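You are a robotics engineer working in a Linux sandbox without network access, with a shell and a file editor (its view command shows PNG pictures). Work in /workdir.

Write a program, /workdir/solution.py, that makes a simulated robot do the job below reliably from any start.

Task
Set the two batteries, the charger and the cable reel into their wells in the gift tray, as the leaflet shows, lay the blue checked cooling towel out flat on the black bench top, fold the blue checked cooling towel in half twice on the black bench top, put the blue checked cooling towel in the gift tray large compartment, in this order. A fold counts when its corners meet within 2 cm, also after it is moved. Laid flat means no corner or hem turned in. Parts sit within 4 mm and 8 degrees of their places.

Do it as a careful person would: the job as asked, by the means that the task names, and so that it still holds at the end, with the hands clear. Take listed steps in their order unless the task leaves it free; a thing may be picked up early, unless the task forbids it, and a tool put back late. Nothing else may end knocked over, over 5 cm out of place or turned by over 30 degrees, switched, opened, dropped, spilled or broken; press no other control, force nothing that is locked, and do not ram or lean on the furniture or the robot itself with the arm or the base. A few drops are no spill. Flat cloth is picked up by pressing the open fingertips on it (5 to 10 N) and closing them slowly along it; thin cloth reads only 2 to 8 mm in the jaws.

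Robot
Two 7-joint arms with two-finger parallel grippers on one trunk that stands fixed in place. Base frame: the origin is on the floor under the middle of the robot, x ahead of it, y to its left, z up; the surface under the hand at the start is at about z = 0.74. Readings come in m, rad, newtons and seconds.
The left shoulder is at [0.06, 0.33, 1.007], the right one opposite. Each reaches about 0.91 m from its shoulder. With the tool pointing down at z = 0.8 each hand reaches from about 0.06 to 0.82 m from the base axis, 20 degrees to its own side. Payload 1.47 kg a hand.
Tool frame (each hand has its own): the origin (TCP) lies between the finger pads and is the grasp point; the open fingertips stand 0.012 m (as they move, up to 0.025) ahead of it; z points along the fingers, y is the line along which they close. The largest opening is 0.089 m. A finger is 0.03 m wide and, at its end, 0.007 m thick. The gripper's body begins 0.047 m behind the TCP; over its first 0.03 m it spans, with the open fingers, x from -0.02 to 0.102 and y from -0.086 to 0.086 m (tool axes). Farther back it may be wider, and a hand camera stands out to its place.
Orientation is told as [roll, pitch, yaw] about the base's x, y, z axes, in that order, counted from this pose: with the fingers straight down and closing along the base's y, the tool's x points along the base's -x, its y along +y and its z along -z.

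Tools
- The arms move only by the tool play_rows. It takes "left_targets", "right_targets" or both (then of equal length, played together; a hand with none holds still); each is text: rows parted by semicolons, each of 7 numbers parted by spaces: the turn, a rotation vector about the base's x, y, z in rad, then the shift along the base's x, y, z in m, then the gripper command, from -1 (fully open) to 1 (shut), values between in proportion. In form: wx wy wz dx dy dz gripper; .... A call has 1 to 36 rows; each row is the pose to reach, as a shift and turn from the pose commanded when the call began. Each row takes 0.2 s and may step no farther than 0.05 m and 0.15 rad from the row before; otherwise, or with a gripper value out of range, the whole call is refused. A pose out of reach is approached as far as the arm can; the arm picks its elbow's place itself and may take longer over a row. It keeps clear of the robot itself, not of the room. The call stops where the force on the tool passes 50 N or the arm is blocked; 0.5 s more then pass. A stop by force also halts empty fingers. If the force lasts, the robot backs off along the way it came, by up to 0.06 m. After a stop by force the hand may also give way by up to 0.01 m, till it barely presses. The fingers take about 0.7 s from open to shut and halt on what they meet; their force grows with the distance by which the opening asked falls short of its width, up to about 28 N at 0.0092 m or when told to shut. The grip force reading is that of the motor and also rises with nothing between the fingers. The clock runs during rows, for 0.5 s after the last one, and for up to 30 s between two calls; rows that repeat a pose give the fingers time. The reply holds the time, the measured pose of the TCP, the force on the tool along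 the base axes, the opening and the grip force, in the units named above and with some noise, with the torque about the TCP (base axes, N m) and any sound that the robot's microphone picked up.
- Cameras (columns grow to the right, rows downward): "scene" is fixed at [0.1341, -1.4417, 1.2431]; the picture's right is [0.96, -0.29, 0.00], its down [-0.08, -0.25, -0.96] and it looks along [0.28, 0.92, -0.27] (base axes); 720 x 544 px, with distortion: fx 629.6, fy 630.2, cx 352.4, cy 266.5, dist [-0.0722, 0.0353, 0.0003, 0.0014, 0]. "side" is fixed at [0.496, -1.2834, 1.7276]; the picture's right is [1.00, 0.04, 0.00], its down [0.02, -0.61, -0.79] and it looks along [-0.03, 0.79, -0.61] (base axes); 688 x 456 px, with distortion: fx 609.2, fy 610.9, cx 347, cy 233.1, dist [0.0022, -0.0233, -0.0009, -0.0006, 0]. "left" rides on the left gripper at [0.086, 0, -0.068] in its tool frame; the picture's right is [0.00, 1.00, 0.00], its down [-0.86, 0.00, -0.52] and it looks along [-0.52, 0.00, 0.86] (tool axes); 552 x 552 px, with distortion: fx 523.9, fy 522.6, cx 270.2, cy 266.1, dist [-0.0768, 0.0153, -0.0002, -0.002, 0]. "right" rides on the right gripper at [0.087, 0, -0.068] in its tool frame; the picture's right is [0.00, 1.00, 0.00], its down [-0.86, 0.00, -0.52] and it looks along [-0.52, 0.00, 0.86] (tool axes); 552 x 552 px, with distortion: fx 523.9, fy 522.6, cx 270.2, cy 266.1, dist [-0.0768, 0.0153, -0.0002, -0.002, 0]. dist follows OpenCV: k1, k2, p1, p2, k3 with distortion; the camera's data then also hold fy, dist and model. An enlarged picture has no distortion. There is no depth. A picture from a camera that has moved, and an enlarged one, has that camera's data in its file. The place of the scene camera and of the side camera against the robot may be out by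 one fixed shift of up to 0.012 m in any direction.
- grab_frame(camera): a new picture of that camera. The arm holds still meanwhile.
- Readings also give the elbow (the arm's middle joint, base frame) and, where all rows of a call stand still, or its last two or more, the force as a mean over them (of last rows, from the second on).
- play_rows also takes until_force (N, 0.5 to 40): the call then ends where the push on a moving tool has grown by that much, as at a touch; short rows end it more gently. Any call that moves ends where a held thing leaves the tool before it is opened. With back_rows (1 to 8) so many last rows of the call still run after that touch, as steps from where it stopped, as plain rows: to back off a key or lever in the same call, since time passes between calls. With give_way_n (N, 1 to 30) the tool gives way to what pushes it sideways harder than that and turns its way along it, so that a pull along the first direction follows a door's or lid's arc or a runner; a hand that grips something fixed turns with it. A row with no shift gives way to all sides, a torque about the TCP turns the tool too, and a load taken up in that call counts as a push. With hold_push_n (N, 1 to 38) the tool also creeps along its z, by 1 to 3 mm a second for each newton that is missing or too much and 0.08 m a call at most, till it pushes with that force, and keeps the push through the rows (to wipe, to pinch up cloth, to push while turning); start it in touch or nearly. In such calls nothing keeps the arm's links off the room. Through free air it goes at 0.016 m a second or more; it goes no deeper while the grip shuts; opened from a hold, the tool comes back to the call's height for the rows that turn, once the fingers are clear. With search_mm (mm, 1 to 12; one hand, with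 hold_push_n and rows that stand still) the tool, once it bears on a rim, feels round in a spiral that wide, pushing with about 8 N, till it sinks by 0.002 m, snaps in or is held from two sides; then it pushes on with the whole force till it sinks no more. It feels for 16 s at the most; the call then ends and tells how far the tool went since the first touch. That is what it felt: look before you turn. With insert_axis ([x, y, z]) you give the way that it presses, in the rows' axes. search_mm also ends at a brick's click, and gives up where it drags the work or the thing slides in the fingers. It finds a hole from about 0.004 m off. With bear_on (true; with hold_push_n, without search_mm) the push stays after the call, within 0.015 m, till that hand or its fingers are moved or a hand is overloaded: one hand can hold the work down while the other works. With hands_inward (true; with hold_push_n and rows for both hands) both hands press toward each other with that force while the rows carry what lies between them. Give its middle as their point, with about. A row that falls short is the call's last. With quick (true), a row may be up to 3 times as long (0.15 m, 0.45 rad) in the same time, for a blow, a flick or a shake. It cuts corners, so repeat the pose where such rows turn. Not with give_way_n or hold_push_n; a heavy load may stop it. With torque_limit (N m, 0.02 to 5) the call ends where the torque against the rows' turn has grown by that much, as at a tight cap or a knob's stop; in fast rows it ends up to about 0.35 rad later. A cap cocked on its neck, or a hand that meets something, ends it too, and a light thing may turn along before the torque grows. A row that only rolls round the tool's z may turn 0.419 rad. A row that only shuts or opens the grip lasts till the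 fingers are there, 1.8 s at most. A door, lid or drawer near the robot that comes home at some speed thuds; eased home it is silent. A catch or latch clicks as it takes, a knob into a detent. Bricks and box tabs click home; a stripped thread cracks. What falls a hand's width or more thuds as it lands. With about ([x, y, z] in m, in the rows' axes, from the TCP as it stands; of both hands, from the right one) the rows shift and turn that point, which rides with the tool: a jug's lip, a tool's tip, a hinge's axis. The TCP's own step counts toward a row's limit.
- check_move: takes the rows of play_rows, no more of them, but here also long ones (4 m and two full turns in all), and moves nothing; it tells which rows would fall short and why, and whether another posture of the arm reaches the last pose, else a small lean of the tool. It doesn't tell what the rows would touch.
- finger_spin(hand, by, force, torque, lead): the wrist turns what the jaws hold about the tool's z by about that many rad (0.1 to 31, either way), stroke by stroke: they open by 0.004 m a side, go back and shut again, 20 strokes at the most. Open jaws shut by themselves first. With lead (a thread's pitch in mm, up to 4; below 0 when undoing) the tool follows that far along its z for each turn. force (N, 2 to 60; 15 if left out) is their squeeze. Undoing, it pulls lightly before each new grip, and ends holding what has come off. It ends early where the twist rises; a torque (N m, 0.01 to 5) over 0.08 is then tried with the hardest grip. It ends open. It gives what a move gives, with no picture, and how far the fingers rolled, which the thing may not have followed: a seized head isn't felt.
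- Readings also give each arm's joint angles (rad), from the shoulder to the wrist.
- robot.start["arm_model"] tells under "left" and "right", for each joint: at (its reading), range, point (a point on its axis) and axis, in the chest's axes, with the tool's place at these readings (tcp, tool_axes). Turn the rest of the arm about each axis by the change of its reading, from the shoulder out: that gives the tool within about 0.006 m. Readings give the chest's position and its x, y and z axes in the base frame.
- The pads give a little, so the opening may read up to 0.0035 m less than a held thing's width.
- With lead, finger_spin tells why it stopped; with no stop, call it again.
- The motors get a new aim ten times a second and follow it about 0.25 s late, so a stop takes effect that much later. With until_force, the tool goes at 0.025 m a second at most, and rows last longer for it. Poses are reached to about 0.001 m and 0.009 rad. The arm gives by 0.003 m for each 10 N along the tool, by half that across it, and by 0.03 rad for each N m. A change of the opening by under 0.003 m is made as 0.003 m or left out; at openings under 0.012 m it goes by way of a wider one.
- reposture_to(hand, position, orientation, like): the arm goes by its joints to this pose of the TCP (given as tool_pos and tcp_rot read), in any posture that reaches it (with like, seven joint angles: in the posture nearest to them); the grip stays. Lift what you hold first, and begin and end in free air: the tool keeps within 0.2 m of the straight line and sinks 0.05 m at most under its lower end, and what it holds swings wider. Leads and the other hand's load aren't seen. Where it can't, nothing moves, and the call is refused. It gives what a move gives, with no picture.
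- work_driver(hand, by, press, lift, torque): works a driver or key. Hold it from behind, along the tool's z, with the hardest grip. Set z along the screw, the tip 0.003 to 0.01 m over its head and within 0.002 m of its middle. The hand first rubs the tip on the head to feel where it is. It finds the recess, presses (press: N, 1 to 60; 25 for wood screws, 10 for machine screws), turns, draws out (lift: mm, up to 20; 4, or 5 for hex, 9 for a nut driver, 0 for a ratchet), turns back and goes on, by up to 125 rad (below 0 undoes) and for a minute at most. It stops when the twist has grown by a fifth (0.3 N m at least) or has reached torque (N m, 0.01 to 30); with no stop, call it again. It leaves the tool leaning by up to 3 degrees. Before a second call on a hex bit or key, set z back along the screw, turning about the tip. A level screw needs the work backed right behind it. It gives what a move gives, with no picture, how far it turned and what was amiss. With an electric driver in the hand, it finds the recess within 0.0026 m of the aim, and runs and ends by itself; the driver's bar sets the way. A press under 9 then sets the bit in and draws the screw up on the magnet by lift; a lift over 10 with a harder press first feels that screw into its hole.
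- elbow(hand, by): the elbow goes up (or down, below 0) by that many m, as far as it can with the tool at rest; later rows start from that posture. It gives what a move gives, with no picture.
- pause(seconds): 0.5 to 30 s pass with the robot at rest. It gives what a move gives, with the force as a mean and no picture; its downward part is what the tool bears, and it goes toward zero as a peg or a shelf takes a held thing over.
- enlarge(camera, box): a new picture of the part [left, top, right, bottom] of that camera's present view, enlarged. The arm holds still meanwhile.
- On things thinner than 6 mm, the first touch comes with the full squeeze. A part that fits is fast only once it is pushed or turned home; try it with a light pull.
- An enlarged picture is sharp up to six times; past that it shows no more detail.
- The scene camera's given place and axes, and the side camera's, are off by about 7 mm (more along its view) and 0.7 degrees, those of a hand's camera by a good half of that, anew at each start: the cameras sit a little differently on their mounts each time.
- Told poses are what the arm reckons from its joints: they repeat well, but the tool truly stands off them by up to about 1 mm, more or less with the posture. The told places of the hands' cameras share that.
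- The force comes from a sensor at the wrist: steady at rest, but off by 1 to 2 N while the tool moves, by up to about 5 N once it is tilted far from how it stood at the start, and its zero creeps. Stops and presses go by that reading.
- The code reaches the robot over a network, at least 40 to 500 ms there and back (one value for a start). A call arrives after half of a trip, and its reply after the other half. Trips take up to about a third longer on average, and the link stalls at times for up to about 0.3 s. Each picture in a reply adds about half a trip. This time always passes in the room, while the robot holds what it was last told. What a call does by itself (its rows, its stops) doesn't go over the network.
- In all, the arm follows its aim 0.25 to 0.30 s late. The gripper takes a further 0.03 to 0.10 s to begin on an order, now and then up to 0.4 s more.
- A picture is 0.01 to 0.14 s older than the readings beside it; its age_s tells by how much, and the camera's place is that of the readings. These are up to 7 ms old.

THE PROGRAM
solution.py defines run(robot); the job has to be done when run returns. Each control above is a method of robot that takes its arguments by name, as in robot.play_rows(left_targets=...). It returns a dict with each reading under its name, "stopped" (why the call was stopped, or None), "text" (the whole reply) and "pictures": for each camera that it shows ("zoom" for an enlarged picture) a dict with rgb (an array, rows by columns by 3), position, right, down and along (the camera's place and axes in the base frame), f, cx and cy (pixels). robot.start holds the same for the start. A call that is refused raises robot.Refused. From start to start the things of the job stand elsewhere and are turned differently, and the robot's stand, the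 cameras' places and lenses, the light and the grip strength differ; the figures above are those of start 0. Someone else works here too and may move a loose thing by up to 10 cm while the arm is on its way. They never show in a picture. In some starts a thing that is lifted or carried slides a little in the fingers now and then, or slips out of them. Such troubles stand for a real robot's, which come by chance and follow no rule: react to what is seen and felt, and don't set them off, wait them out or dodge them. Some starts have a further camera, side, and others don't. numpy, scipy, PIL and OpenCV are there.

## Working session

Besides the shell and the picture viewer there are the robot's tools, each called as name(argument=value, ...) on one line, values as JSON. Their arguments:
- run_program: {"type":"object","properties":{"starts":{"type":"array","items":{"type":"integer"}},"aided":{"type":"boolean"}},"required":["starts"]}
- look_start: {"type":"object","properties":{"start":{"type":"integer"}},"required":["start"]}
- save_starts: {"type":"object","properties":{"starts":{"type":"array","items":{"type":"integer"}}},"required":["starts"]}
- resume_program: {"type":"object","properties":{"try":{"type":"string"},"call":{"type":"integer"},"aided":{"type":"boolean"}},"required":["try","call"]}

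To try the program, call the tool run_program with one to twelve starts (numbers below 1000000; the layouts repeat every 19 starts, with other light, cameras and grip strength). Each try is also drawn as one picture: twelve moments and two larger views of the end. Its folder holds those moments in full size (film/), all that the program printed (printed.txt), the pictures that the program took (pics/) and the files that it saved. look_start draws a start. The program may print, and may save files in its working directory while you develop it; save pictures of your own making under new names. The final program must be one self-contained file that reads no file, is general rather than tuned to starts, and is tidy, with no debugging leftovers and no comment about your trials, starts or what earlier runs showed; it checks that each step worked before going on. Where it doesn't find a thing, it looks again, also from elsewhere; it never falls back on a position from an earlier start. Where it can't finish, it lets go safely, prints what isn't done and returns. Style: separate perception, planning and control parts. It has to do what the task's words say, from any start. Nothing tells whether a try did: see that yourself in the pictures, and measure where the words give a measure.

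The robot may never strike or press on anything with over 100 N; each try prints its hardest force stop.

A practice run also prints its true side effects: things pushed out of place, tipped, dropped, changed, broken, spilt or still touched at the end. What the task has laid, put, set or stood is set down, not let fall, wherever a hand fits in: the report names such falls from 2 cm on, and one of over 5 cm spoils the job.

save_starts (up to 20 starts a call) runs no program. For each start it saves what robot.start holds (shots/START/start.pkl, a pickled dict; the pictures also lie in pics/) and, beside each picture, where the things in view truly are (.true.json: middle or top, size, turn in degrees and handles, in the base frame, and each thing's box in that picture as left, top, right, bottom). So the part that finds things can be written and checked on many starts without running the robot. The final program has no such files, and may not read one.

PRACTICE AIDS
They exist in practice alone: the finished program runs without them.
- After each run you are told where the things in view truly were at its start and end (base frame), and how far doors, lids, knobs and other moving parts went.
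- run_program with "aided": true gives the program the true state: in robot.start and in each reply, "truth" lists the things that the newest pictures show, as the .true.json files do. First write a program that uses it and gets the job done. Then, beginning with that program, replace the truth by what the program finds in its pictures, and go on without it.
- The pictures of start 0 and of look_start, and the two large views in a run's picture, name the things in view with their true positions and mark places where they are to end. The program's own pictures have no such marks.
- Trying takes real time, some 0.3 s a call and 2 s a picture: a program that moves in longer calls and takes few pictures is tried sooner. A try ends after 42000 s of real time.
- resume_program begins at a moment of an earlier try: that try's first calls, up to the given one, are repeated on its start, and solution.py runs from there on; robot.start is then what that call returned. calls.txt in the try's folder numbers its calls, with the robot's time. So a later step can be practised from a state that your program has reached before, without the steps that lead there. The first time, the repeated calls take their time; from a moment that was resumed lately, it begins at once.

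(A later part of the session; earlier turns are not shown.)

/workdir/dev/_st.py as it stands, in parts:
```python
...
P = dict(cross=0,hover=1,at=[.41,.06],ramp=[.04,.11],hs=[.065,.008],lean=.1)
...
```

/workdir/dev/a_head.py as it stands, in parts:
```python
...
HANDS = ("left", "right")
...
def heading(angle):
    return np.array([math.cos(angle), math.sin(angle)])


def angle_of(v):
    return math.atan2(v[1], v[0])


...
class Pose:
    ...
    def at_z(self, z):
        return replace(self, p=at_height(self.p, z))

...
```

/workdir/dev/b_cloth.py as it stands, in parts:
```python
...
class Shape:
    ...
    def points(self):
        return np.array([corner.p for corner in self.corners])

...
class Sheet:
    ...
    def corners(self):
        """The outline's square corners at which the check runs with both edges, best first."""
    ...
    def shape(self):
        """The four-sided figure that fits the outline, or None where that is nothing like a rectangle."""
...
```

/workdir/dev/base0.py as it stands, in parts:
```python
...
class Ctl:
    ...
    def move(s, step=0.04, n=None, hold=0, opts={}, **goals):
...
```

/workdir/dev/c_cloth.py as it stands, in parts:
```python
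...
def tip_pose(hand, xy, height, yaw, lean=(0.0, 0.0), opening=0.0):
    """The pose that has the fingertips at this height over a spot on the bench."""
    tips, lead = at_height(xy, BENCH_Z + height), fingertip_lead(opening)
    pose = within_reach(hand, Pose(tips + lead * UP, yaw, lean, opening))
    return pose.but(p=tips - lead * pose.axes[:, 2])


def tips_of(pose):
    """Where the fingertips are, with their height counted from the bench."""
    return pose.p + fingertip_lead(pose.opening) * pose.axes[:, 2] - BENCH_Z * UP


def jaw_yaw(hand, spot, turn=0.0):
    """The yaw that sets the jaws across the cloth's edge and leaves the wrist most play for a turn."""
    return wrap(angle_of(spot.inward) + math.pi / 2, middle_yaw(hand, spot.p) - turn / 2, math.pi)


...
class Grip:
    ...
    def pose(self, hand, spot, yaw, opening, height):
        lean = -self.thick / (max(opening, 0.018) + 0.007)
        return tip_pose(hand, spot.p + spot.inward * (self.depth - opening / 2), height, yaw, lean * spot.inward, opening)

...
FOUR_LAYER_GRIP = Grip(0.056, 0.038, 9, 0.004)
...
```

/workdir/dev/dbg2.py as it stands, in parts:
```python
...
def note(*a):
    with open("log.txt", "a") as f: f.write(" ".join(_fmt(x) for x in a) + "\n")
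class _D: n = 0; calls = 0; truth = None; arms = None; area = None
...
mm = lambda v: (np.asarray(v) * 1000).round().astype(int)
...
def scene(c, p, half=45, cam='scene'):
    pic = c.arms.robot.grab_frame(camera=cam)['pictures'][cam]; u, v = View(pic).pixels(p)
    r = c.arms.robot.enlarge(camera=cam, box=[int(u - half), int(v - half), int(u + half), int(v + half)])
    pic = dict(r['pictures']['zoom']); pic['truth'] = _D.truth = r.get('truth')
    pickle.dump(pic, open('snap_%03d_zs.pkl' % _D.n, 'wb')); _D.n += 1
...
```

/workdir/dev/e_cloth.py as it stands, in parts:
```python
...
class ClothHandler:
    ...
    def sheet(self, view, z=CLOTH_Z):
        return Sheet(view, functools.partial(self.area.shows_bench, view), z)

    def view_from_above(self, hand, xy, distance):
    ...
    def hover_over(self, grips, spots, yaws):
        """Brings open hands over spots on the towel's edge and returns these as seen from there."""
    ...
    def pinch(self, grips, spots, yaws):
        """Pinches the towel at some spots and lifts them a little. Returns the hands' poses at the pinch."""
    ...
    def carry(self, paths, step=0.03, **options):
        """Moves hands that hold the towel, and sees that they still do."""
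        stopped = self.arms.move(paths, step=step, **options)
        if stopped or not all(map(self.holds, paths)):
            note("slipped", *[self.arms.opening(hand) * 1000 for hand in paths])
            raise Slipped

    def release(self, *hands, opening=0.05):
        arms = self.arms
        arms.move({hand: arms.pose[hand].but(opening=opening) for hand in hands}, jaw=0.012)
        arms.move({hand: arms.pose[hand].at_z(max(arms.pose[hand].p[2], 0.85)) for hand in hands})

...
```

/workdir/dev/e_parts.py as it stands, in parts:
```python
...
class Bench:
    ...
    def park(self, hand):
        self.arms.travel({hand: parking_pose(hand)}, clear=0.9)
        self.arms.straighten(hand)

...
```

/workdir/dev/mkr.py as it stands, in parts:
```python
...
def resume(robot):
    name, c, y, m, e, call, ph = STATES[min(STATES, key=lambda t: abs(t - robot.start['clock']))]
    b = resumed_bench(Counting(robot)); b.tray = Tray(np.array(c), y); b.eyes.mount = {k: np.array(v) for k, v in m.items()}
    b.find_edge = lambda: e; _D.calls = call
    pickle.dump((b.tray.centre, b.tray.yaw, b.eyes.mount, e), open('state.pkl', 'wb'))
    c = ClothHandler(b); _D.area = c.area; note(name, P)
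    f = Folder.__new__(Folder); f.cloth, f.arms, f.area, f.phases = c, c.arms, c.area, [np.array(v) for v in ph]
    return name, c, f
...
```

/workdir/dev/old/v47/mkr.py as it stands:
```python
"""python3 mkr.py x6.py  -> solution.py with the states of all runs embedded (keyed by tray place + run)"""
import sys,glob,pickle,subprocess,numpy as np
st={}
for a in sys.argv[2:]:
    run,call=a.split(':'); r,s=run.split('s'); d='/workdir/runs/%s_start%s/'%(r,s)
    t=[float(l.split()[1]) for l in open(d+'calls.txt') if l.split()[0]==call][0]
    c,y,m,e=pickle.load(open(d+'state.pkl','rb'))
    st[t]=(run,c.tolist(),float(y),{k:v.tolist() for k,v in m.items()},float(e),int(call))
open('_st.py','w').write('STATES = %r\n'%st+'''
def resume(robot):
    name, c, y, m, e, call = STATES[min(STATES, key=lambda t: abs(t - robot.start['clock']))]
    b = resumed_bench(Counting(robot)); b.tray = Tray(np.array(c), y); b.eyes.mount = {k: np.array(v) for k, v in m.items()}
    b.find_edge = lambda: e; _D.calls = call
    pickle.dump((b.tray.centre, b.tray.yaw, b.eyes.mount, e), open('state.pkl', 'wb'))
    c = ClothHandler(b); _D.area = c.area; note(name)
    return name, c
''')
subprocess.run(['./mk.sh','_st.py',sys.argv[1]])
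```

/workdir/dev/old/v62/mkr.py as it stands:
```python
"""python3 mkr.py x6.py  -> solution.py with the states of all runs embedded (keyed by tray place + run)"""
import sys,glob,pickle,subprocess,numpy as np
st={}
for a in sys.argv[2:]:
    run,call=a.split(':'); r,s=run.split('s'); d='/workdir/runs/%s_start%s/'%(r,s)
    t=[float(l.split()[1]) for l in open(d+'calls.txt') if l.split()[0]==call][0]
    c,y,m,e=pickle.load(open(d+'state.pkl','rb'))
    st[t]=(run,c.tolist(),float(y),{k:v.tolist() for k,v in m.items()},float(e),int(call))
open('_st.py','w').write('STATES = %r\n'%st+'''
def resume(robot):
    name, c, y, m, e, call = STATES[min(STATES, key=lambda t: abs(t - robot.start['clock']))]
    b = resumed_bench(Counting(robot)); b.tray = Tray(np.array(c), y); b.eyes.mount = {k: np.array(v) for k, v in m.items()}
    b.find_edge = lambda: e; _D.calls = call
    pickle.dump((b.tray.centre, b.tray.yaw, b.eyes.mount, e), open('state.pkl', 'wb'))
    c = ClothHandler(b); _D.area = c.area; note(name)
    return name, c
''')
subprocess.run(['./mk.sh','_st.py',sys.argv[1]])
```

```bash
cd /workdir/dev && cat b_cloth.py && cat d_ctl.py
```

```text
# ---------------------------------------------------------------- perception: the towel

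TOWEL_LONG, TOWEL_SHORT = 0.395, 0.295
FLAT, HALF, QUARTER = (TOWEL_SHORT, TOWEL_LONG), (0.148, TOWEL_LONG), (0.149, 0.2)  # depth and width on the bench
CHECK = 0.03
CLOTH_Z = BENCH_Z + 0.001


def find_bench_edge(view):
    """How far ahead the bench begins, as told by the brown strip along its edge. None if that is not seen."""
    ahead = np.arange(0.12, 0.6, 0.002)
    x, y = np.meshgrid(ahead, view.on_level(view.middle, BENCH_Z)[0, 1] + np.linspace(-0.1, 0.1, 51), indexing="ij")
    points = np.dstack([x, y, np.full(x.shape, BENCH_Z)])
    red, _, blue = np.moveaxis(view.sample(points), -1, 0)
    brown = ndimage.uniform_filter1d(np.median((red - blue) / (red + blue + 10), axis=1), 3)
    ridge = (brown - np.maximum(np.roll(brown, 6), np.roll(brown, -6))) * (view.shows(points, 15).mean(axis=1) > 0.7)
    return ahead[ridge.argmax()] if ridge.max() > 0.05 else None


@dataclass(eq=False)
class Corner:
    """A corner of the towel's outline. `blunt` is how much of its tip is missing (m)."""
    p: np.ndarray
    inward: np.ndarray
    blunt: float = 0.0
    score: float = 0.0

    @property
    def edges(self):
        """The directions in which its two edges leave it, counter-clockwise."""
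        return np.array([heading(angle_of(self.inward) + turn) for turn in (-math.pi / 4, math.pi / 4)])

    def gap_to(self, other):
        return np.linalg.norm(self.p - other.p)


@dataclass
class Shape:
    """The four-sided figure that an outline follows, counter-clockwise from its near right corner.

    `ragged` is how far the outline strays from its sides, away from the corners."""
    corners: list
    ragged: float

    @property
    def points(self):
        return np.array([corner.p for corner in self.corners])

    @property
    def middle(self):
        return self.points.mean(axis=0)

    @property
    def sides(self):
        return np.linalg.norm(np.roll(self.points, -1, axis=0) - self.points, axis=1)

    def middle_of(self, side):
        """The middle of a side, facing inward."""
        index = ("right", "far", "left", "near").index(side)
        a, b = self.points[index], self.points[(index + 1) % 4]
        return Corner((a + b) / 2, left_of(unit(b - a)))

    def is_like(self, size, slack=0.012):
        """Whether it is a neat rectangle of this depth and width."""
        return np.abs(self.sides - size * 2).max() < slack and self.ragged < 0.8 * slack


def fit_line(points):
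    """A point on the best line through some points, its direction from first to last, and the scatter."""
    middle = points.mean(axis=0)
    _, spread, axes = np.linalg.svd(points - middle, full_matrices=False)
    return middle, axes[0] * np.sign(axes[0] @ (points[-1] - points[0])), spread[1] / math.sqrt(len(points))


def crossing(a, along_a, b, along_b):
    return a + along_a * ((b - a) @ left_of(along_b)) / (along_a @ left_of(along_b))


class Sheet:
    """The towel as one picture shows it, mapped onto a level plane. `allowed` tells where it may lie."""
    SPACING = 0.002

    def __init__(self, view, allowed, z=CLOTH_Z):
        self.view, self.z = view, z
        middle = view.on_level(view.middle, z)[0]
        self.cell = max(np.linalg.norm(at_height(middle, z) - view.centre) / 480, 0.0005)
        self.origin = middle - 340 * self.cell
        grid = self.origin + self.cell * np.stack(np.meshgrid(np.arange(680), np.arange(680)), axis=-1)
        grid = np.dstack([grid, np.full(grid.shape[:2], z)])
        self.rgb = cv2.GaussianBlur(view.sample(grid), (0, 0), 0.8)
        self.known = view.shows(grid) & allowed(grid)
        self.blueness = (self.rgb[..., 2] - self.rgb[..., 0]) / (self.rgb[..., 2] + self.rgb[..., 0] + 20)
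        self.mask = self._segment()
        self.area = self.mask.sum() * self.cell ** 2
        self.outline, self.sure = self._trace()

    def _segment(self):
        blue = self.known & (self.blueness > 0.17) & (self.rgb[..., 2] > 50)
        if blue.sum() < 100:
            return np.zeros_like(blue)
        light = self.rgb[..., 2]
        size = round(0.07 / self.cell) | 1
        near = cv2.dilate(blue.astype(np.uint8), np.ones((size, size))) > 0
        ground = np.median(light[self.known & ~near]) if (self.known & ~near).any() else 40.0
        level = ground + 0.4 * (np.median(light[blue]) - ground)
        mask = self.known & near & ((light > level) | (self.blueness > 0.12) & (light > (level + ground) / 2))
        labels, count = ndimage.label(cv2.morphologyEx(mask.astype(np.uint8), cv2.MORPH_OPEN, np.ones((3, 3))))
        if not count:
            return np.zeros_like(blue)
        return ndimage.binary_fill_holes(labels == 1 + np.argmax(ndimage.sum(blue, labels, range(1, count + 1))))

    def _trace(self):
        """The outline, counter-clockwise at even spacing, and where it is not just the end of the view."""
        contours, _ = cv2.findContours(self.mask.astype(np.uint8), cv2.RETR_EXTERNAL, cv2.CHAIN_APPROX_NONE)
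        if self.area < 4e-4:
            return np.zeros((0, 2)), np.zeros(0, bool)
        cells = max(contours, key=len).reshape(-1, 2)[::-1]
        points = self.origin + self.cell * ndimage.gaussian_filter1d(cells.astype(float), 1.0, axis=0, mode="wrap")
        run = np.concatenate([[0], np.cumsum(np.linalg.norm(np.diff(points, axis=0), axis=1))])
        at = np.arange(0, run[-1], self.SPACING)
        outline = np.column_stack([np.interp(at, run, points[:, k]) for k in (0, 1)])
        return outline, self.value(cv2.erode(self.known.astype(np.uint8), np.ones((7, 7))), outline) > 0

    def lies_as(self, other):
        return np.linalg.norm(self.outline.mean(axis=0) - other.outline.mean(axis=0)) < 0.003

    def covers(self, p):
        return self.value(ndimage.uniform_filter(self.mask.astype(float), round(0.012 / self.cell)), p) > 0.5

    def value(self, image, points):
        cells = np.clip(np.round((np.asarray(points) - self.origin) / self.cell).astype(int), 0, len(image) - 1)
        return image[cells[..., 1], cells[..., 0]]

    def check_waves(self, p, first, second, size=CHECK):
        """The check's waves along two directions in a square patch: size near 1 where it lies flat and square."""
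        steps = np.arange(0.002, 0.002 + size, 0.001) + 0.0005
        patch = self.value(self.blueness, p + steps[:, None, None] * first + steps[:, None] * second)
        patch = (patch - patch.mean()) / (patch.std() + 1e-3)
        wave = np.exp(-2j * math.pi * steps / CHECK)
        return 2.3 * np.array([(patch.mean(axis=1) * wave).mean(), (patch.mean(axis=0) * wave).mean()]) * math.sqrt(2)

    def corner_at(self, index, skip, span):
        """The corner formed by the outline's stretches before and after a point, if they are square."""
        lines = []
        for way in (1, -1):
            at = (index + way * np.arange(round(skip / self.SPACING), round(span / self.SPACING) + 1)) % len(self.outline)
            if not self.sure[at].all():
                return None
            lines.append(fit_line(self.outline[at]))
        (a, first, rough_a), (b, second, rough_b) = lines
        skew = wrap(angle_of(second) - angle_of(first) - math.pi / 2)
        if abs(skew) > 0.4 or max(rough_a, rough_b) > 0.0015:
            return None
        p, inward = crossing(a, first, b, second), unit(first + second)
        score = np.abs(self.check_waves(p, first, second)).min() - 1.2 * abs(skew) - 250 * max(rough_a, rough_b)
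        return Corner(p, inward, self.bluntness(p, inward), score)

    def bluntness(self, p, inward):
        offsets = self.outline - p
        return max(0.0, np.min(offsets[np.linalg.norm(offsets, axis=1) < 0.06] @ inward, initial=0.06))

    def corners(self):
        """The outline's square corners at which the check runs with both edges, best first."""
        count, found = len(self.outline), []
        if count < 60:
            return []
        before, after = self.outline - np.roll(self.outline, 15, axis=0), np.roll(self.outline, -15, axis=0) - self.outline
        turn = np.arctan2(before[:, 0] * after[:, 1] - before[:, 1] * after[:, 0], np.sum(before * after, axis=1))
        for index in np.flatnonzero(turn > 0.7)[::2]:
            for skip, span, handicap in ((0.005, 0.03, 0.1), (0.006, 0.05, 0.0), (0.02, 0.06, 0.1)):
                corner = self.corner_at(index, skip, span)
                if corner and corner.blunt < 0.03:
                    found.append(replace(corner, score=corner.score - handicap))
        found.sort(key=lambda corner: -corner.score)
        best = []
        for corner in found:
            if corner.score > -0.2 and all(np.linalg.norm(corner.p - other.p) > 0.025 for other in best):
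                best.append(corner)
        return best

    def corner_near(self, guess):
        """The outline's corner that matches a guess, or else the guess."""
        return next((corner for corner in self.corners if corner.score > 0.4 and corner.gap_to(guess) < 0.015
                     and corner.inward @ guess.inward > 0.9), guess)

    def corner_phases(self):
        """For each corner of the flat towel, the phases with which the check's waves leave it along its edges."""
        points, sides = self.shape.points, []
        for a, b in zip(points, np.roll(points, -1, axis=0)):
            along = unit(b - a)
            sides.append(np.mean([self.check_waves(a + along * at, along, left_of(along), 2 * CHECK)[1]
                                  for at in np.arange(CHECK, np.linalg.norm(b - a) - 3 * CHECK, CHECK)]))
        return [np.angle([sides[k - 1], sides[k]]) for k in range(4)]

    def corner_by_check(self, guess, phases):
        """Where, within half a check of a guess, the top layer's check has its corner. A bent tip does not affect this."""
        corner, skip = guess, 0.014
        for _ in range(2):
            middle = corner.p + (skip + CHECK) * corner.edges.sum(axis=0)
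            turned = [Corner(middle, heading(angle_of(guess.inward) + turn)) for turn in np.arange(-0.25, 0.26, 0.01)]
            waves = [self.check_waves(middle - CHECK * c.edges.sum(axis=0), *c.edges, 2 * CHECK) for c in turned]
            best, wave = max(zip(turned, waves), key=lambda pair: np.abs(pair[1]).sum())
            depth = wrap(CHECK + (np.angle(wave) - phases) * CHECK / (2 * math.pi), best.edges @ (middle - guess.p), CHECK)
            corner = Corner(middle - depth @ best.edges, best.inward, score=np.abs(wave).min())
        return corner

    def edge_near(self, p, across, along):
        """How far `across` from a point the cloth begins, on a short stretch `along` from there. This also holds in the tray."""
        steps = np.arange(-0.035, 0.025, 0.0005)
        points = p + steps[:, None, None] * across + np.arange(0.012, 0.047, 0.001)[:, None] * along
        blue = np.percentile(self.value(self.blueness, points), 65, axis=1)
        ground = max(blue[:6].mean(), 0.0)
        return steps[np.argmax(blue > ground + 0.3 * (np.percentile(blue[-60:], 15) - ground) + 0.02)]

    def outermost(self, corner):
        """The corner that the edges of all layers together make near a given one."""
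        depths = [self.edge_near(corner.p, *edges) for edges in (corner.edges, corner.edges[::-1])]
        return Corner(corner.p + depths @ corner.edges, corner.inward)

    def stack_at(self, guess, phases, edge, checks):
        """At a corner where layers lie on each other: the top layer's corner and the outermost one.

        The top layer's check is followed along one `edge` from some `checks` away, where its crease keeps it in place."""
        outer = self.outermost(self.outermost(guess))
        along, across = outer.edges[edge], outer.edges[1 - edge]
        start = outer.p + (checks * CHECK + 0.007) * along
        top = replace(outer, p=start + (self.edge_near(start, across, along) + 0.003) * across)
        for _ in range(checks):
            top = self.corner_by_check(top, phases)
            top.p -= CHECK * top.edges[edge]
        return self.corner_by_check(top, phases), outer

    def tip_at(self, p):
        """The outline's point `p` as a corner that faces the cloth around it."""
        cloth = self.origin + self.cell * np.argwhere(self.mask)[::7, ::-1]
        return Corner(p, unit((cloth[np.linalg.norm(cloth - p, axis=1) < 0.05] - p).sum(axis=0)))

    def tip_farthest_from(self, p):
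        tip = self.tip_at(self.outline[np.argmax(np.linalg.norm(self.outline - p, axis=1))])
        return next((corner for corner in self.corners if corner.score > 0.6 and corner.gap_to(tip) < 0.02), tip)

    def shape(self):
        """The four-sided figure that fits the outline, or None where that is nothing like a rectangle."""
        if len(self.outline) < 60:
            return None
        box = cv2.minAreaRect(np.float32(self.outline * 1000))
        if self.area < 0.75e-6 * box[1][0] * box[1][1]:
            return None
        points = cv2.boxPoints(box).astype(float) / 1000
        points = points[np.argsort([angle_of(p - points.mean(axis=0)) for p in points])]
        for band in (0.04, 0.012, 0.006):
            lines, ragged = [], 0.0
            for a, b in zip(points, np.roll(points, -1, axis=0)):
                along, off = ((self.outline - a) @ np.column_stack([unit(b - a), left_of(unit(b - a))])).T
                beside = (along > 0.022) & (along < np.linalg.norm(b - a) - 0.022) & (off < 0.06)
                near = np.flatnonzero(beside & (np.abs(off) < band))
                if len(near) < 12:
                    return None
                lines.append(fit_line(self.outline[near[np.argsort(along[near])]])[:2])
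                ragged = max(ragged, np.abs(off[beside]).max())
            points = np.array([crossing(*lines[k - 1], *lines[k]) for k in range(4)])
        inwards = [unit(lines[k][1] - lines[k - 1][1]) for k in range(4)]
        return Shape([Corner(p, inward, self.bluntness(p, inward)) for p, inward in zip(points, inwards)], ragged)


def blue_cloth(view, tray):
    """Points on the towel's blue checks. Unlike a Sheet, this also holds on the light ground of the tray."""
    cells = np.stack(np.meshgrid(np.arange(-150, 151), np.arange(-150, 151)), axis=-1)
    points = view.on_level(view.middle, BENCH_Z)[0] + 0.002 * cells
    points = np.dstack([points, np.full(points.shape[:2], TRAY_FLOOR + 0.005)])
    red, _, blue = np.moveaxis(view.sample(points, cv2.GaussianBlur(view.rgb, (0, 0), 1.2)), -1, 0)
    among_wells = tray.covers(points, 0.01) & (tray.local(points)[..., 1] < DIVIDER_Y - 0.004)
    mask = (blue - red > 0.1 * (blue + red + 40)) & view.shows(points) & ~among_wells & ~tray.in_leaflet_zone(points)
    mask = cv2.morphologyEx(mask.astype(np.uint8), cv2.MORPH_OPEN, disc(3))
    labels, count = ndimage.label(cv2.morphologyEx(mask, cv2.MORPH_CLOSE, disc(13)))
    return max((points[labels == label][:, :2] for label in range(1, count + 1)), key=len, default=np.zeros((0, 2)))


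def is_folded_twice(cloth):
    if len(cloth) < 1000:
        return False
    _, _, length, width = bounding_box(cloth)
    return -0.025 < length - QUARTER[1] < 0.022 and -0.025 < width - QUARTER[0] < 0.022


def in_compartment(cloth, tray):
    return np.all(np.abs(tray.local(cloth) - [0.0, COMPARTMENT_Y]) < COMPARTMENT_HALF + 0.003)


def leading_corner(cloth, near):
    """The corner of a folded towel that is nearest to a place, and the bearing of the diagonal toward it."""
    middle, lie, length, width = bounding_box(cloth)
    along, across = (way * np.sign(way @ (near - middle)) for way in (heading(lie), left_of(heading(lie))))
    diagonal = along * length + across * width
    return Corner(middle + diagonal / 2, -unit(along + across)), angle_of(diagonal)


# ---------------------------------------------------------------- control
class Arms:
    """Moves the hands through poses and keeps the newest readings."""

    def __init__(self, robot):
        self.robot = robot
        self.reading = robot.start
        self.pose = {}
        for hand in HANDS:
            self.pose[hand] = Pose(np.zeros(3), 0.0, opening=robot.start[hand + "_opening"])
        self._take(robot.start)

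    def _take(self, reply):
        self.reading = reply
        for hand, old in self.pose.items():
            axes = Rotation.from_euler("xyz", reply[hand + "_tcp_rot"]).as_matrix() @ TOOL_DOWN
            self.pose[hand] = Pose.from_axes(reply[hand + "_tool_pos"], axes, old.yaw, old.opening)

    def opening(self, hand):
        return self.reading[hand + "_opening"]

    def force(self, hand):
        return np.array(self.reading.get(hand + "_mean force", self.reading[hand + "_force"]))

    def load(self, hand):
        return np.concatenate([self.force(hand), self.reading[hand + "_wrist_torque"]])

    def _rows(self, hand, poses):
        start = self.pose[hand]
        rows = []
        for pose in poses:
            turn = Rotation.from_matrix(pose.axes @ start.axes.T).as_rotvec()
            grip = np.clip(1 - 2 * pose.opening / FULL_OPENING, -1, 1)
            rows.append(" ".join("%.5f" % v for v in (*turn, *(pose.p - start.p), grip)))
        return "; ".join(rows)

    def _sample(self, paths, step, turn, jaw):
        """Cuts the hands' waypoint lists into rows of equal number."""
        rows = {hand: [] for hand in paths}
        last = {hand: self.pose[hand] for hand in paths}
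        for goals in zip(*paths.values()):
            goals = dict(zip(paths, goals))
            count = max(max(np.linalg.norm(goals[h].p - last[h].p) / step,
                            last[h].turn_to(goals[h]) / turn,
                            abs(goals[h].opening - last[h].opening) / jaw) for h in paths)
            count = max(1, math.ceil(count - 1e-6))
            for hand in paths:
                rows[hand] += [last[hand].toward(goals[hand], (k + 1) / count) for k in range(count)]
            last = goals
        return rows

    def move(self, paths, step=0.04, turn=0.14, jaw=0.03, settle=0, **options):
        """Takes each hand through its waypoints. Returns why it stopped early, or None."""
        paths = {h: [p] if isinstance(p, Pose) else list(p) for h, p in paths.items()}
        for hand in paths:
            paths[hand] += paths[hand][-1:] * settle
        for _ in range(8):
            rows = self._sample(paths, step, turn, jaw)
            count = min(36, *map(len, rows.values()))
            while count > 1 and any(self.pose[h].turn_to(p) > 3.0 for h in rows for p in rows[h][:count]):
                count -= 1
            reply = self.robot.play_rows(
                **{h + "_targets": self._rows(h, rows[h][:count]) for h in rows}, **options)
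            for hand in rows:
                old, new = self.pose[hand], rows[hand][count - 1]
                self.pose[hand] = old.but(yaw=(old.yaw + new.yaw) / 2, opening=new.opening)
            self._take(reply)
            paths = {hand: rows[hand][count:] for hand in rows}
            if reply["stopped"] or not any(paths.values()):
                break
        return reply["stopped"]

    def pause(self, seconds):
        self._take(self.robot.pause(seconds=seconds))

    def swing(self, hand, pose):
        """Takes a hand to a pose by its joints, ending with the elbow up and the wrist untwisted."""
        azimuth = angle_of(wrist_offset(hand, pose))
        side = -1 if hand == "left" else 1
        like = [side * azimuth, -0.1, 0.0, 1.9, 0.0, 1.2, side * (azimuth - pose.yaw) - math.pi]
        turn = Rotation.from_matrix(pose.axes @ TOOL_DOWN).as_euler("xyz")
        reply = self.robot.reposture_to(hand=hand, position=pose.p.tolist(), orientation=turn.tolist(), like=like)
        self.pose[hand] = self.pose[hand].but(yaw=pose.yaw)
        self._take(reply)

    def is_twisted(self, hand):
        joints = self.reading[hand + "_joint angles"]
        return abs(joints[2]) > 0.9 or abs(joints[4]) > 0.7 or joints[5] < 0

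    def straighten(self, hand):
        """Brings a drifted arm back to its plain posture, with the hand where it is."""
        if self.is_twisted(hand):
            with contextlib.suppress(self.robot.Refused):
                self.swing(hand, self.pose[hand])

    def approach(self, goals):
        """Takes empty hands to their goals; long ways are made by the joints, so that the arms arrive untwisted."""
        for hand, goal in goals.items():
            now = self.pose[hand]
            if self.is_twisted(hand) or np.linalg.norm((goal.p - now.p)[:2]) > 0.15 or now.turn_to(goal) > 1.7:
                self.move({hand: within_reach(hand, now.at_z(max(now.p[2], 0.9)))})
                with contextlib.suppress(self.robot.Refused):
                    self.swing(hand, within_reach(hand, goal.at_z(max(goal.p[2], 0.92))))
        return self.travel(goals, clear=0.83)

    def is_at(self, hand, pose):
        return np.linalg.norm(self.pose[hand].p - pose.p) < 0.008 and self.pose[hand].turn_to(pose) < 0.06

    def travel(self, goals, clear=0.0):
        """Takes hands through free air, no lower on the way than `clear`, and sees that they arrive."""
        paths = {}
        for hand, goal in goals.items():
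            now = self.pose[hand]
            path = [now.at_z(max(now.p[2], clear)), goal.at_z(max(goal.p[2], clear)), goal]
            paths[hand] = [within_reach(hand, pose) for pose in path]
        for _ in range(2):
            if self.move(paths) and any(np.linalg.norm(self.force(hand)) > 15 for hand in goals):
                self.move({hand: self.pose[hand].shifted(0.05 * UP) for hand in goals})
            if all(self.is_at(hand, path[-1]) for hand, path in paths.items()):
                return True
            paths = {hand: path[1:] or path for hand, path in paths.items()}
        for hand, path in paths.items():
            if not self.is_at(hand, path[-1]):
                self.move({hand: self.pose[hand].at_z(max(self.pose[hand].p[2], 0.9))})
                try:
                    self.swing(hand, path[-1].at_z(max(path[-1].p[2], 0.9)))
                except self.robot.Refused:
                    return False
                self.move({hand: path[-1]})
        return all(self.is_at(hand, path[-1]) for hand, path in paths.items())


class Eyes:
    """Takes pictures with the hands' cameras and keeps what is known about their mounts."""

    def __init__(self, robot):
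        self.robot = robot
        self.mount = {hand: np.zeros(6) for hand in HANDS}

    def look(self, hand):
        return View(self.robot.grab_frame(camera=hand)["pictures"][hand], self.mount[hand])
```

```bash
cd /workdir/dev && cat a_head.py | sed -n 1,200p && cat xlib.py && cat ../runs/081_*/log.txt && cat ../runs/080_*/log.txt
```

```text
import contextlib
import functools
import itertools
import math
from dataclasses import dataclass, replace

import cv2
import numpy as np
from scipy import ndimage
from scipy.interpolate import BPoly
from scipy.optimize import least_squares
from scipy.spatial.transform import Rotation

HANDS = ("left", "right")
SIDE = {"left": 1, "right": -1}
FULL_OPENING = 0.089
TOOL_DOWN = np.diag([-1.0, 1.0, -1.0])
SHOULDER = {"left": np.array([0.06, 0.33]), "right": np.array([0.06, -0.33])}
UP = np.array([0.0, 0.0, 1.0])
BENCH_Z = 0.74
LEAST_STRETCH, MOST_STRETCH = 0.14, 0.625
MOUNT_SPREAD = np.array([0.003, 0.003, 0.003, 0.005, 0.005, 0.005])


def unit(v):
    v = np.asarray(v, float)
    return v / max(np.linalg.norm(v), 1e-12)


def heading(angle):
    return np.array([math.cos(angle), math.sin(angle)])


def angle_of(v):
    return math.atan2(v[1], v[0])


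def wrap(angle, around=0.0, period=2 * math.pi):
    """The equivalent of an angle that lies nearest to `around`."""
    return around + (angle - around + period / 2) % period - period / 2


def left_of(v):
    return np.array([-v[1], v[0]])


def at_height(xy, z):
    return np.array([xy[0], xy[1], z])


def bounding_box(outline):
    """The smallest rectangle round an outline: its middle, the direction of its length, its length and width."""
    middle, sides, turn = cv2.minAreaRect(np.float32(outline * 1000))
    yaw = math.radians(turn) + (math.pi / 2 if sides[0] < sides[1] else 0.0)
    return np.array(middle) / 1000, yaw, max(sides) / 1000, min(sides) / 1000


def disc(size):
    return cv2.getStructuringElement(cv2.MORPH_ELLIPSE, (round(size) | 1,) * 2)


@dataclass
class Pose:
    """A hand's state: TCP, turn about the vertical (not wrapped), lean and jaw opening.

    `lean` points the way the wrist is tipped away from the TCP; its length is the angle."""
    p: np.ndarray
    yaw: float
    lean: np.ndarray = (0.0, 0.0)
    opening: float = FULL_OPENING

    def __post_init__(self):
        self.p = np.array(self.p, float)
        self.lean = np.array(self.lean, float)

    @property
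    def axes(self):
        tip = Rotation.from_rotvec([-self.lean[1], self.lean[0], 0.0])
        return (tip * Rotation.from_rotvec([0.0, 0.0, self.yaw])).as_matrix() @ TOOL_DOWN

    @staticmethod
    def from_axes(p, axes, near_yaw, opening):
        back = -axes[:, 2]
        lean = unit(back[:2]) * math.acos(np.clip(back[2], -1, 1))
        upright = Rotation.from_rotvec([lean[1], -lean[0], 0.0]).as_matrix() @ axes
        return Pose(p, wrap(angle_of(-upright[:2, 0]), near_yaw), lean, opening)

    def but(self, **changes):
        return replace(self, **changes)

    def shifted(self, shift):
        return replace(self, p=self.p + shift)

    def at_z(self, z):
        return replace(self, p=at_height(self.p, z))

    def toward(self, other, share):
        def mix(a, b):
            return a + (b - a) * share
        return Pose(mix(self.p, other.p), mix(self.yaw, other.yaw), mix(self.lean, other.lean),
                    mix(self.opening, other.opening))

    def turn_to(self, other):
        return abs(other.yaw - self.yaw) + np.linalg.norm(other.lean - self.lean)


def arm_stretch(hand, pose):
    """How far the wrist joint has to be from the shoulder for this pose."""
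    along = pose.axes[:, 2]
    d = pose.p - 0.247 * along - at_height(SHOULDER[hand], 1.007)
    return math.hypot(d @ along, np.linalg.norm(np.cross(d, along)) - 0.076)


def wrist_offset(hand, pose):
    return pose.p[:2] - 0.247 * pose.axes[:2, 2] - SHOULDER[hand]


def within_reach(hand, pose):
    """The pose, leant toward the shoulder or away from it as far as is needed to reach it."""
    home = unit(SHOULDER[hand] - pose.p[:2]) * (1 if arm_stretch(hand, pose) > MOST_STRETCH else -1)
    for extra in np.arange(0.0, 1.1, 0.02):
        leant = pose.but(lean=pose.lean + extra * home)
        if LEAST_STRETCH < arm_stretch(hand, leant) <= MOST_STRETCH and np.linalg.norm(wrist_offset(hand, leant)) > 0.18:
            return leant
    return pose

def corners_rel(tag, corner, hand_tip=None):
    t = [t for t in _D.truth or [] if 'towel' in t['name']]
    if not t: return note(tag, 'no truth')
    c = np.array(t[0]['own_corners']); d = np.linalg.norm(c[:, None] - c, axis=2).max()
    f = lambda v: '%d,%d,%d' % (*mm(corner.edges @ (v[:2] - corner.p)), mm(v[2] - .741))
    note(tag, _D.n - 1, ' '.join(map(f, c)), 'SPREAD %.0f' % (d * 1000), '' if hand_tip is None else 'tips ' + f(hand_tip + BENCH_Z * UP))
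def feel(c, hand, corner, depths):
    a, yaw, out = c.arms, jaw_yaw(hand, corner), []
    at = lambda d, h: tip_pose(hand, corner.p + d * corner.inward, h, yaw)
    a.approach({hand: at(depths[0], .04)})
    for d in depths:
        a.move({hand: at(d, .016)}, step=.015); a.move({hand: at(d, .012)}, settle=3); f0 = a.force(hand)[2]
        a.move({hand: at(d, 0.)}, step=.002, until_force=3)
        z = tips_of(a.pose[hand])[2]
        a.move({hand: a.pose[hand]}, settle=5, hold_push_n=4)
        out.append('%d:%.1f/%.1f(%.1f)' % (mm(d), z * 1000, tips_of(a.pose[hand])[2] * 1000, a.force(hand)[2] - f0))
        a.move({hand: at(d, .016)})
    a.move({hand: at(d, .07)}); note('feel', *out)
_pinch = ClothHandler.pinch
def _p(s, grip, spots, yaws):
    r = _pinch(s, grip, spots, yaws)
    for h in spots: zoom(s.arms, h, (126, 230, 426, 530))
    t = [t for t in _D.truth or [] if 'towel' in t['name']]
    if t: note('gripped', _D.n - 1, *[mm(min(np.array(t[0]['own_corners']) - tips_of(s.arms.pose[h]) - BENCH_Z * UP, key=np.linalg.norm)) for h in spots])
    return r
ClothHandler.pinch = _p
074s27 {'cross': 0, 'hover': 1, 'at': [0.41, 0.06], 'ramp': [0.04, 0.11], 'hs': [0.065, 0.008], 'lean': 0.1}
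before 0 0,3,1 0,-5,3 1,1,11 -1,2,10 SPREAD 10
hover right 1 [0.49  0.155] [ 5.125 -4.871] 2.991 1.314
  touch (4.000 3.210 6.050 -3.861)
pinched 4.400
gripped 2 [-118 -163   -4]
lifted 2 -3,3,4 -3,-5,5 6,1,10 0,1,11 SPREAD 12
towed 3 -5,1,4 -6,-5,5 10,6,8 1,-2,13 SPREAD 20
towed 4 -4,-1,4 -3,-7,5 6,9,8 2,-2,11 SPREAD 19
towed 5 -5,3,4 -8,-3,5 11,4,8 2,-3,14 SPREAD 20
towed 6 -7,1,9 -9,1,8 14,5,12 2,-7,17 SPREAD 23
packed 7 -6,1,9 -8,1,8 12,4,12 2,-6,17 SPREAD 21
074s27 {'cross': 0, 'at': [0.41, 0.06], 'grip': {'depth': 0.048, 'opening': 0.066}}
before 0 0,3,1 0,-5,3 1,1,11 -1,2,10 SPREAD 10
  touch (4.000 3.384 6.250 19.847)
  touch (4.642 3.386 8.920 -0.218)
pinched 3.200
gripped 1 [-112 -158   -3]
lifted 1 -2,3,1 -2,-6,3 6,3,9 -1,0,11 SPREAD 14
towed 2 -4,1,3 -3,-7,4 8,8,7 -1,-1,12 SPREAD 20
towed 3 -4,0,3 -3,-7,4 8,9,6 -1,-2,11 SPREAD 20
towed 4 -6,2,4 -9,-5,6 12,6,8 3,-2,13 SPREAD 24
towed 5 -6,-1,9 -11,-3,9 12,8,10 4,-4,18 SPREAD 25
packed 6 -6,0,9 -11,-3,9 13,7,10 4,-4,17 SPREAD 25
```

```bash
cd /workdir/dev && cat raw.py t16.py lg.sh && ls -d ../runs/07[5-9]* ../runs/08* && for r in 076 077 078 079; do cat ../runs/${r}_*/log.txt; done; python3 raw.py 4 400 081s27:0,2,3,4,5,6,7 
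```

```text
from ld import *
ims=[];lab=[]
for a in sys.argv[3:]:
    run,nums=a.split(':'); r,s=run.split('s')
    for n in nums.split(','):
        p=load(glob.glob('/workdir/runs/%s_start%s/snap_%03d_*.pkl'%(r,s,int(n)))[0])
        ims.append(marked(p)); lab.append('%s:%s'%(run,n))
mont('/workdir/v/a.jpg',ims,int(sys.argv[1]),int(sys.argv[2]),labels=lab)
"""t16.py COLS SIZE HALF run:snaps  -> plan view round the towel (x up, y left), true corners marked"""
from env import *
ims=[];lab=[]; half=float(sys.argv[3])
for a in sys.argv[4:]:
    run,nums=a.split(':'); r,s=run.split('s')
    for n in nums.split(','):
        n,_,k=n.partition('/')
        p=load(glob.glob('/workdir/runs/%s_start%s/snap_%03d_*.pkl'%(r,s,int(n)))[0]); v=View(p,p['mount']); t=tw(p)
        C=np.array(t['own_corners']); c=C[[int(q) for q in k]].mean(0) if k else np.array(t['centre'])
        N=int(sys.argv[2]); g=(np.arange(N)-N/2)*2*half/N; X,Y=np.meshgrid(c[0]-g,c[1]-g,indexing='ij')
        im=np.clip(v.sample(np.dstack([X,Y,np.full(X.shape,.745)]))[...,::-1],0,255).astype(np.uint8).copy()
        for i,q in enumerate(v.on_level(v.pixels(C),.745)):
            q=tuple(int(u) for u in ((c[:2]-q)*N/2/half+N/2)[::-1]); cv2.circle(im,q,3,(0,0,255),1); cv2.putText(im,'%d'%i,(q[0]+3,q[1]+12),0,.4,(0,255,255),1)
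        ims.append(im); lab.append('%s:%s'%(run,n))
mont('/workdir/v/a.jpg',ims,int(sys.argv[1]),int(sys.argv[2]),labels=lab)
#!/bin/bash
# lg.sh GLOB [exclude-regex]
for d in /workdir/runs/$1; do echo "== $(basename $d)"; (grep -q '^edge' $d/log.txt && sed -n '/^edge/,$p' $d/log.txt || cat $d/log.txt) | grep -v "${2:-^  span\|^hover}" | sed 's/\b0\.\([0-9]\)/.\1/g' | cut -c1-200; done
../runs/075_start22
../runs/076_start22
../runs/077_start22
../runs/078_start22
../runs/079_start27
../runs/080_start27
../runs/081_start27
073s22 {'cross': 0}
before 0 3,3,1 0,-3,0 3,8,4 -6,-8,8 SPREAD 19
  touch (4.000 2.515 4.480 20.478)
  touch (4.674 2.318 8.260 6.707)
pinched 5.200
gripped 1 [-121 -155   -9]
lifted 1 2,3,1 -1,-5,0 4,9,4 -5,-8,8 SPREAD 19
towed 2 2,3,1 -1,-5,0 4,9,4 -5,-7,8 SPREAD 18
towed 3 3,3,1 -2,-4,0 6,8,3 -7,-6,8 SPREAD 19
towed 4 2,1,5 -3,-3,4 5,7,9 -5,-6,12 SPREAD 17
packed 5 2,1,5 -3,-3,4 6,8,9 -5,-6,12 SPREAD 18
073s22 {'cross': 0, 'grip': {'depth': 0.03}}
before 0 3,3,1 0,-3,0 3,8,4 -6,-8,8 SPREAD 19
  touch (4.000 2.616 4.820 15.260)
  touch (4.413 2.618 8.790 7.319)
pinched 3.600
gripped 1 [-129 -159  -10]
lifted 1 3,2,1 -1,-5,0 4,9,4 -5,-7,8 SPREAD 19
towed 2 2,3,1 0,-5,0 2,10,4 -4,-8,8 SPREAD 19
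towed 3 3,2,1 -1,-5,0 5,8,4 -6,-6,8 SPREAD 18
towed 4 2,1,5 -2,-3,4 5,7,9 -5,-5,12 SPREAD 16
packed 5 1,1,5 -2,-3,4 5,8,9 -5,-6,12 SPREAD 17
073s22 {'cross': 0, 'grip': {'depth': 0.048, 'opening': 0.066}}
before 0 3,3,1 0,-3,0 3,8,4 -6,-8,8 SPREAD 19
  touch (4.000 2.184 5.140 22.947)
  touch (4.797 1.992 7.880 1.936)
pinched 6.000
gripped 1 [-116 -150   -8]
lifted 1 2,3,1 -2,-5,0 6,9,5 -5,-7,8 SPREAD 20
towed 2 1,3,1 -2,-5,0 6,10,5 -5,-8,8 SPREAD 21
towed 3 1,3,1 -3,-4,0 7,7,3 -5,-7,8 SPREAD 20
towed 4 -1,2,5 -3,-1,4 7,6,9 -3,-8,13 SPREAD 18
packed 5 -1,2,5 -3,-1,4 7,6,9 -3,-8,13 SPREAD 18
074s27 {'cross': 0, 'hover': 1, 'at': [0.41, 0.06]}
before 0 0,3,1 0,-6,3 1,1,11 -1,2,10 SPREAD 10
hover right 1 [0.49  0.155] [ 4.716 -4.637] 3.011 1.319
  touch (4.000 3.714 6.320 19.672)
  touch (4.634 3.727 9.250 -8.459)
pinched 3.200
gripped 2 [-120 -164   -3]
lifted 2 -3,4,3 -2,-6,4 5,2,10 0,0,11 SPREAD 12
towed 3 -3,1,4 -1,-6,5 4,5,9 0,0,10 SPREAD 13
towed 4 -1,-1,3 6,0,3 -4,1,8 -1,0,7 SPREAD 11
towed 5 -16,10,5 -14,16,3 32,-30,0 -2,4,0 SPREAD 66
towed 6 -20,3,46 -15,12,40 28,7,68 7,-22,43 SPREAD 53
packed 7 -19,4,47 -15,13,40 28,5,69 6,-22,42 SPREAD 52
```

View /workdir/v/a.jpg

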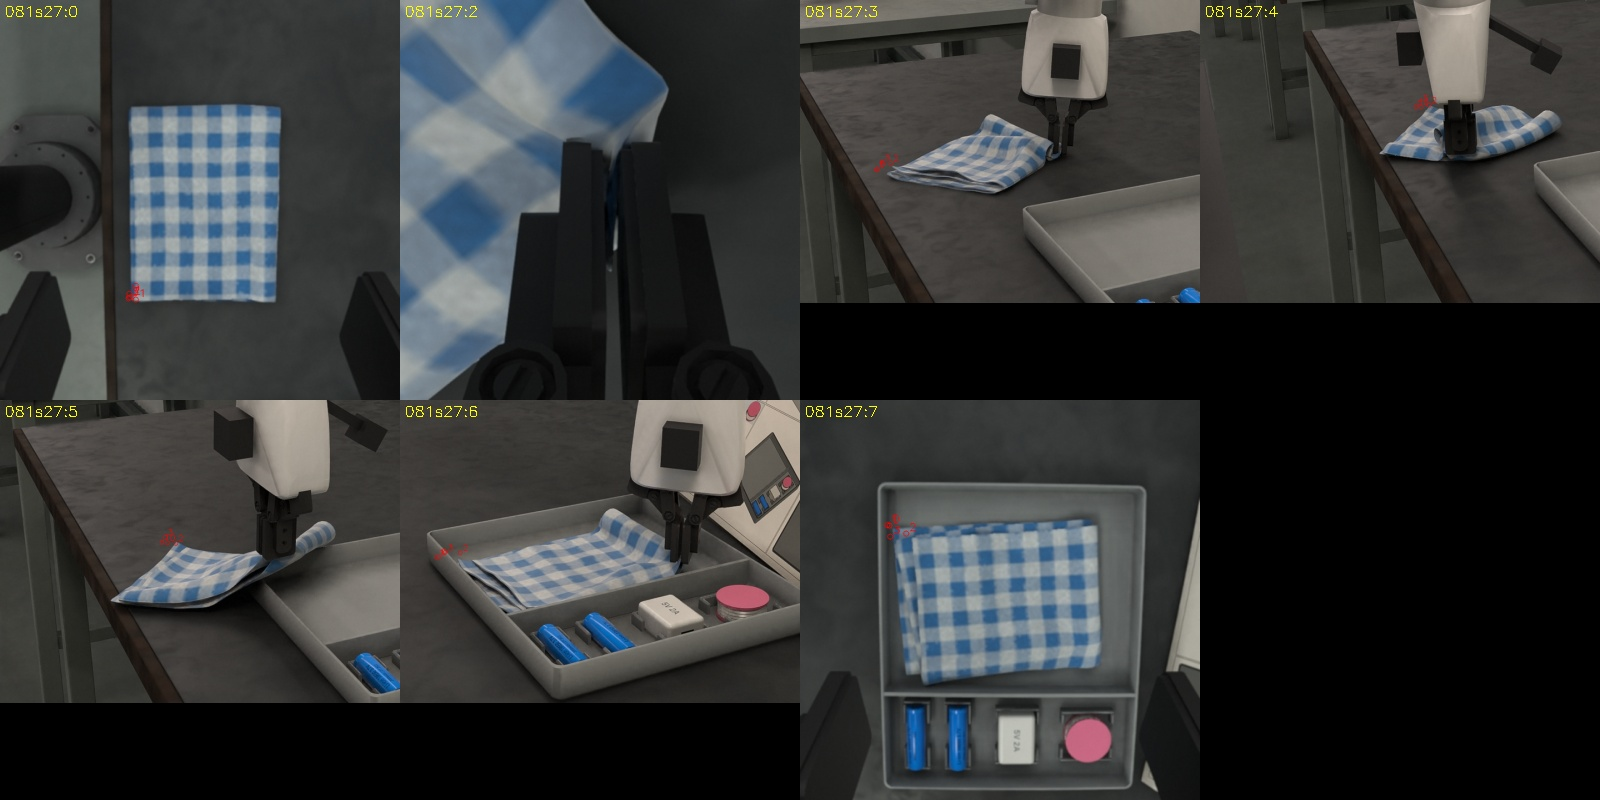

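```bash
cd /workdir/dev && cat > x22.py <<'EOF'
def shear(tag, bearing):
    """corners 1..3 relative to corner 0: toward crease 1, toward crease 2, height"""
    C = np.array([t for t in _D.truth if 'towel' in t['name']][0]['own_corners']); R = np.array([heading(bearing - .93), heading(bearing + .64)])
    o = C[np.argmin(C[:, 2])] if P.get('low') else C[0]
    note(tag, _D.n - 1, ' '.join('%d,%d,%d' % (*mm(R @ (q[:2] - o[:2])), mm(q[2] - .741)) for q in C), 'SPREAD %.0f' % (1000 * np.linalg.norm(C[:, None] - C, axis=2).max()))
def run(robot):
    name, c, f = resume(robot); a = c.arms; hand = P.get('hand', 'left'); tray = c.area.tray
    a.move({h: a.pose[h].at_z(max(.86, a.pose[h].p[2])) for h in HANDS}); c.bench.park(HANDS[hand == 'left'])
    c.last_seen = np.array(P.get('at', [.36, .13])); shape = c.sheet(c.view_from_above(hand, c.last_seen, .38), .746).shape
    corner, bearing = shape.corners[2], angle_of(shape.points[2] - shape.points[0]); shear('before', bearing)
    grip, spot = replace(FOUR_LAYER_GRIP, **P.get('grip', {})), corner
    yaw = jaw_yaw(hand, spot, -1.5)
    spot = c.hover_over({hand: grip}, {hand: spot}, {hand: yaw})[hand]
    start = c.pinch({hand: grip}, {hand: spot}, {hand: yaw})[hand]
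    shear('lifted', bearing); p, b0 = tips_of(start)[:2], bearing
    for length, steer in P['legs']:
        path = []
        for _ in range(round(length / .01)):
            p = p + .01 * heading(bearing + math.radians(steer)); bearing += .01 * math.sin(math.radians(steer)) / .14
            path.append(tip_pose(hand, p, P.get('h', .02), start.yaw + bearing - b0 + P.get('lead', 0) * math.radians(steer), P.get('lean', .1) * heading(bearing)))
        c.carry({hand: path[1::2]}, step=.025); scene(c, tips_of(a.pose[hand]) + [-.06, -.03, .74], 70); shear('towed %s %s' % (length, steer), bearing)
    c.release(hand, opening=.04)
    c.view_from_above(hand, p - .1 * heading(bearing), .38); shear('end', bearing)
EOF
python3 mkr.py x22.py 'at=[.41,.06],legs=[(.04,0),(.04,0),(.06,-40),(.06,-40),(.06,-70),(.06,-70)]'
```

```text
(no output)
```

resume_program(try="074_start27", call=346, aided=true)

```text
start 27: the program ran to its end; ended at 633 s after 36 calls; force stops 0; side effects: none; picture: runs/082_start27/film.png
truly, at the start (base frame, m): gift battery middle [0.387, -0.179, 0.749], turned 14.0 degrees; gift battery middle [0.445, 0.004, 0.749], turned -126.0 degrees; charger middle [0.369, -0.394, 0.751], turned 27.0 degrees; cable reel middle [0.524, -0.04, 0.749], turned -97.0 degrees; blue checked cooling towel middle [0.635, 0.386, 0.756], its own corners [[0.574, 0.431, 0.741], [0.522, 0.37, 0.741], [0.751, 0.408, 0.742], [0.757, 0.475, 0.741]], 30% lying open; black bench top top [0.67, -0.02, 0.74], turned 90.0 degrees; gift tray large compartment top [0.56, -0.291, 0.744], turned -90.0 degrees; gift tray middle [0.56, -0.34, 0.755], turned -90.0 degrees
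truly, at the end (base frame, m): gift battery middle [0.508, -0.441, 0.754], turned 0.0 degrees; gift battery middle [0.465, -0.441, 0.753], turned 0.0 degrees; charger middle [0.568, -0.439, 0.755], turned -90.0 degrees; cable reel middle [0.64, -0.441, 0.753], turned -99.0 degrees; blue checked cooling towel middle [0.584, 0.112, 0.744], its own corners [[0.473, 0.157, 0.745], [0.469, 0.151, 0.747], [0.481, 0.151, 0.751], [0.475, 0.153, 0.752]], 26% lying open; black bench top top [0.67, -0.02, 0.74], turned 90.0 degrees; gift tray large compartment top [0.56, -0.291, 0.744], turned -90.0 degrees
```

```bash
cd /workdir/dev && ./lg.sh '082*' && python3 raw.py 4 400 082s27:2,3,4,5,6,7,8,9
```

```text
== 082_start27
074s27 {'at': [.41, .06], 'legs': [(.04, 0), (.04, 0), (.06, -40), (.06, -40), (.06, -70), (.06, -70)]}
before 0 0,0,1 7,-5,3 3,0,11 1,-1,10 SPREAD 10
  touch (4.000 1.922 6.960 -1.123)
pinched 3.600
gripped 2 [-114 -168   -6]
lifted 2 0,0,3 8,-5,5 7,6,10 4,1,12 SPREAD 12
towed .04 0 3 0,0,4 5,-6,6 8,6,10 4,1,12 SPREAD 13
towed .04 0 4 0,0,4 4,-6,6 7,6,10 4,1,12 SPREAD 13
towed .06 -40 5 0,0,4 5,-5,6 8,6,10 5,1,12 SPREAD 12
towed .06 -40 6 0,0,4 5,-5,6 9,7,10 5,1,12 SPREAD 13
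towed .06 -70 7 0,0,4 5,-5,6 8,8,10 5,2,12 SPREAD 14
towed .06 -70 8 0,0,4 5,-5,6 8,8,10 5,2,12 SPREAD 14
end 9 0,0,4 5,-5,6 8,7,10 4,1,11 SPREAD 13
```

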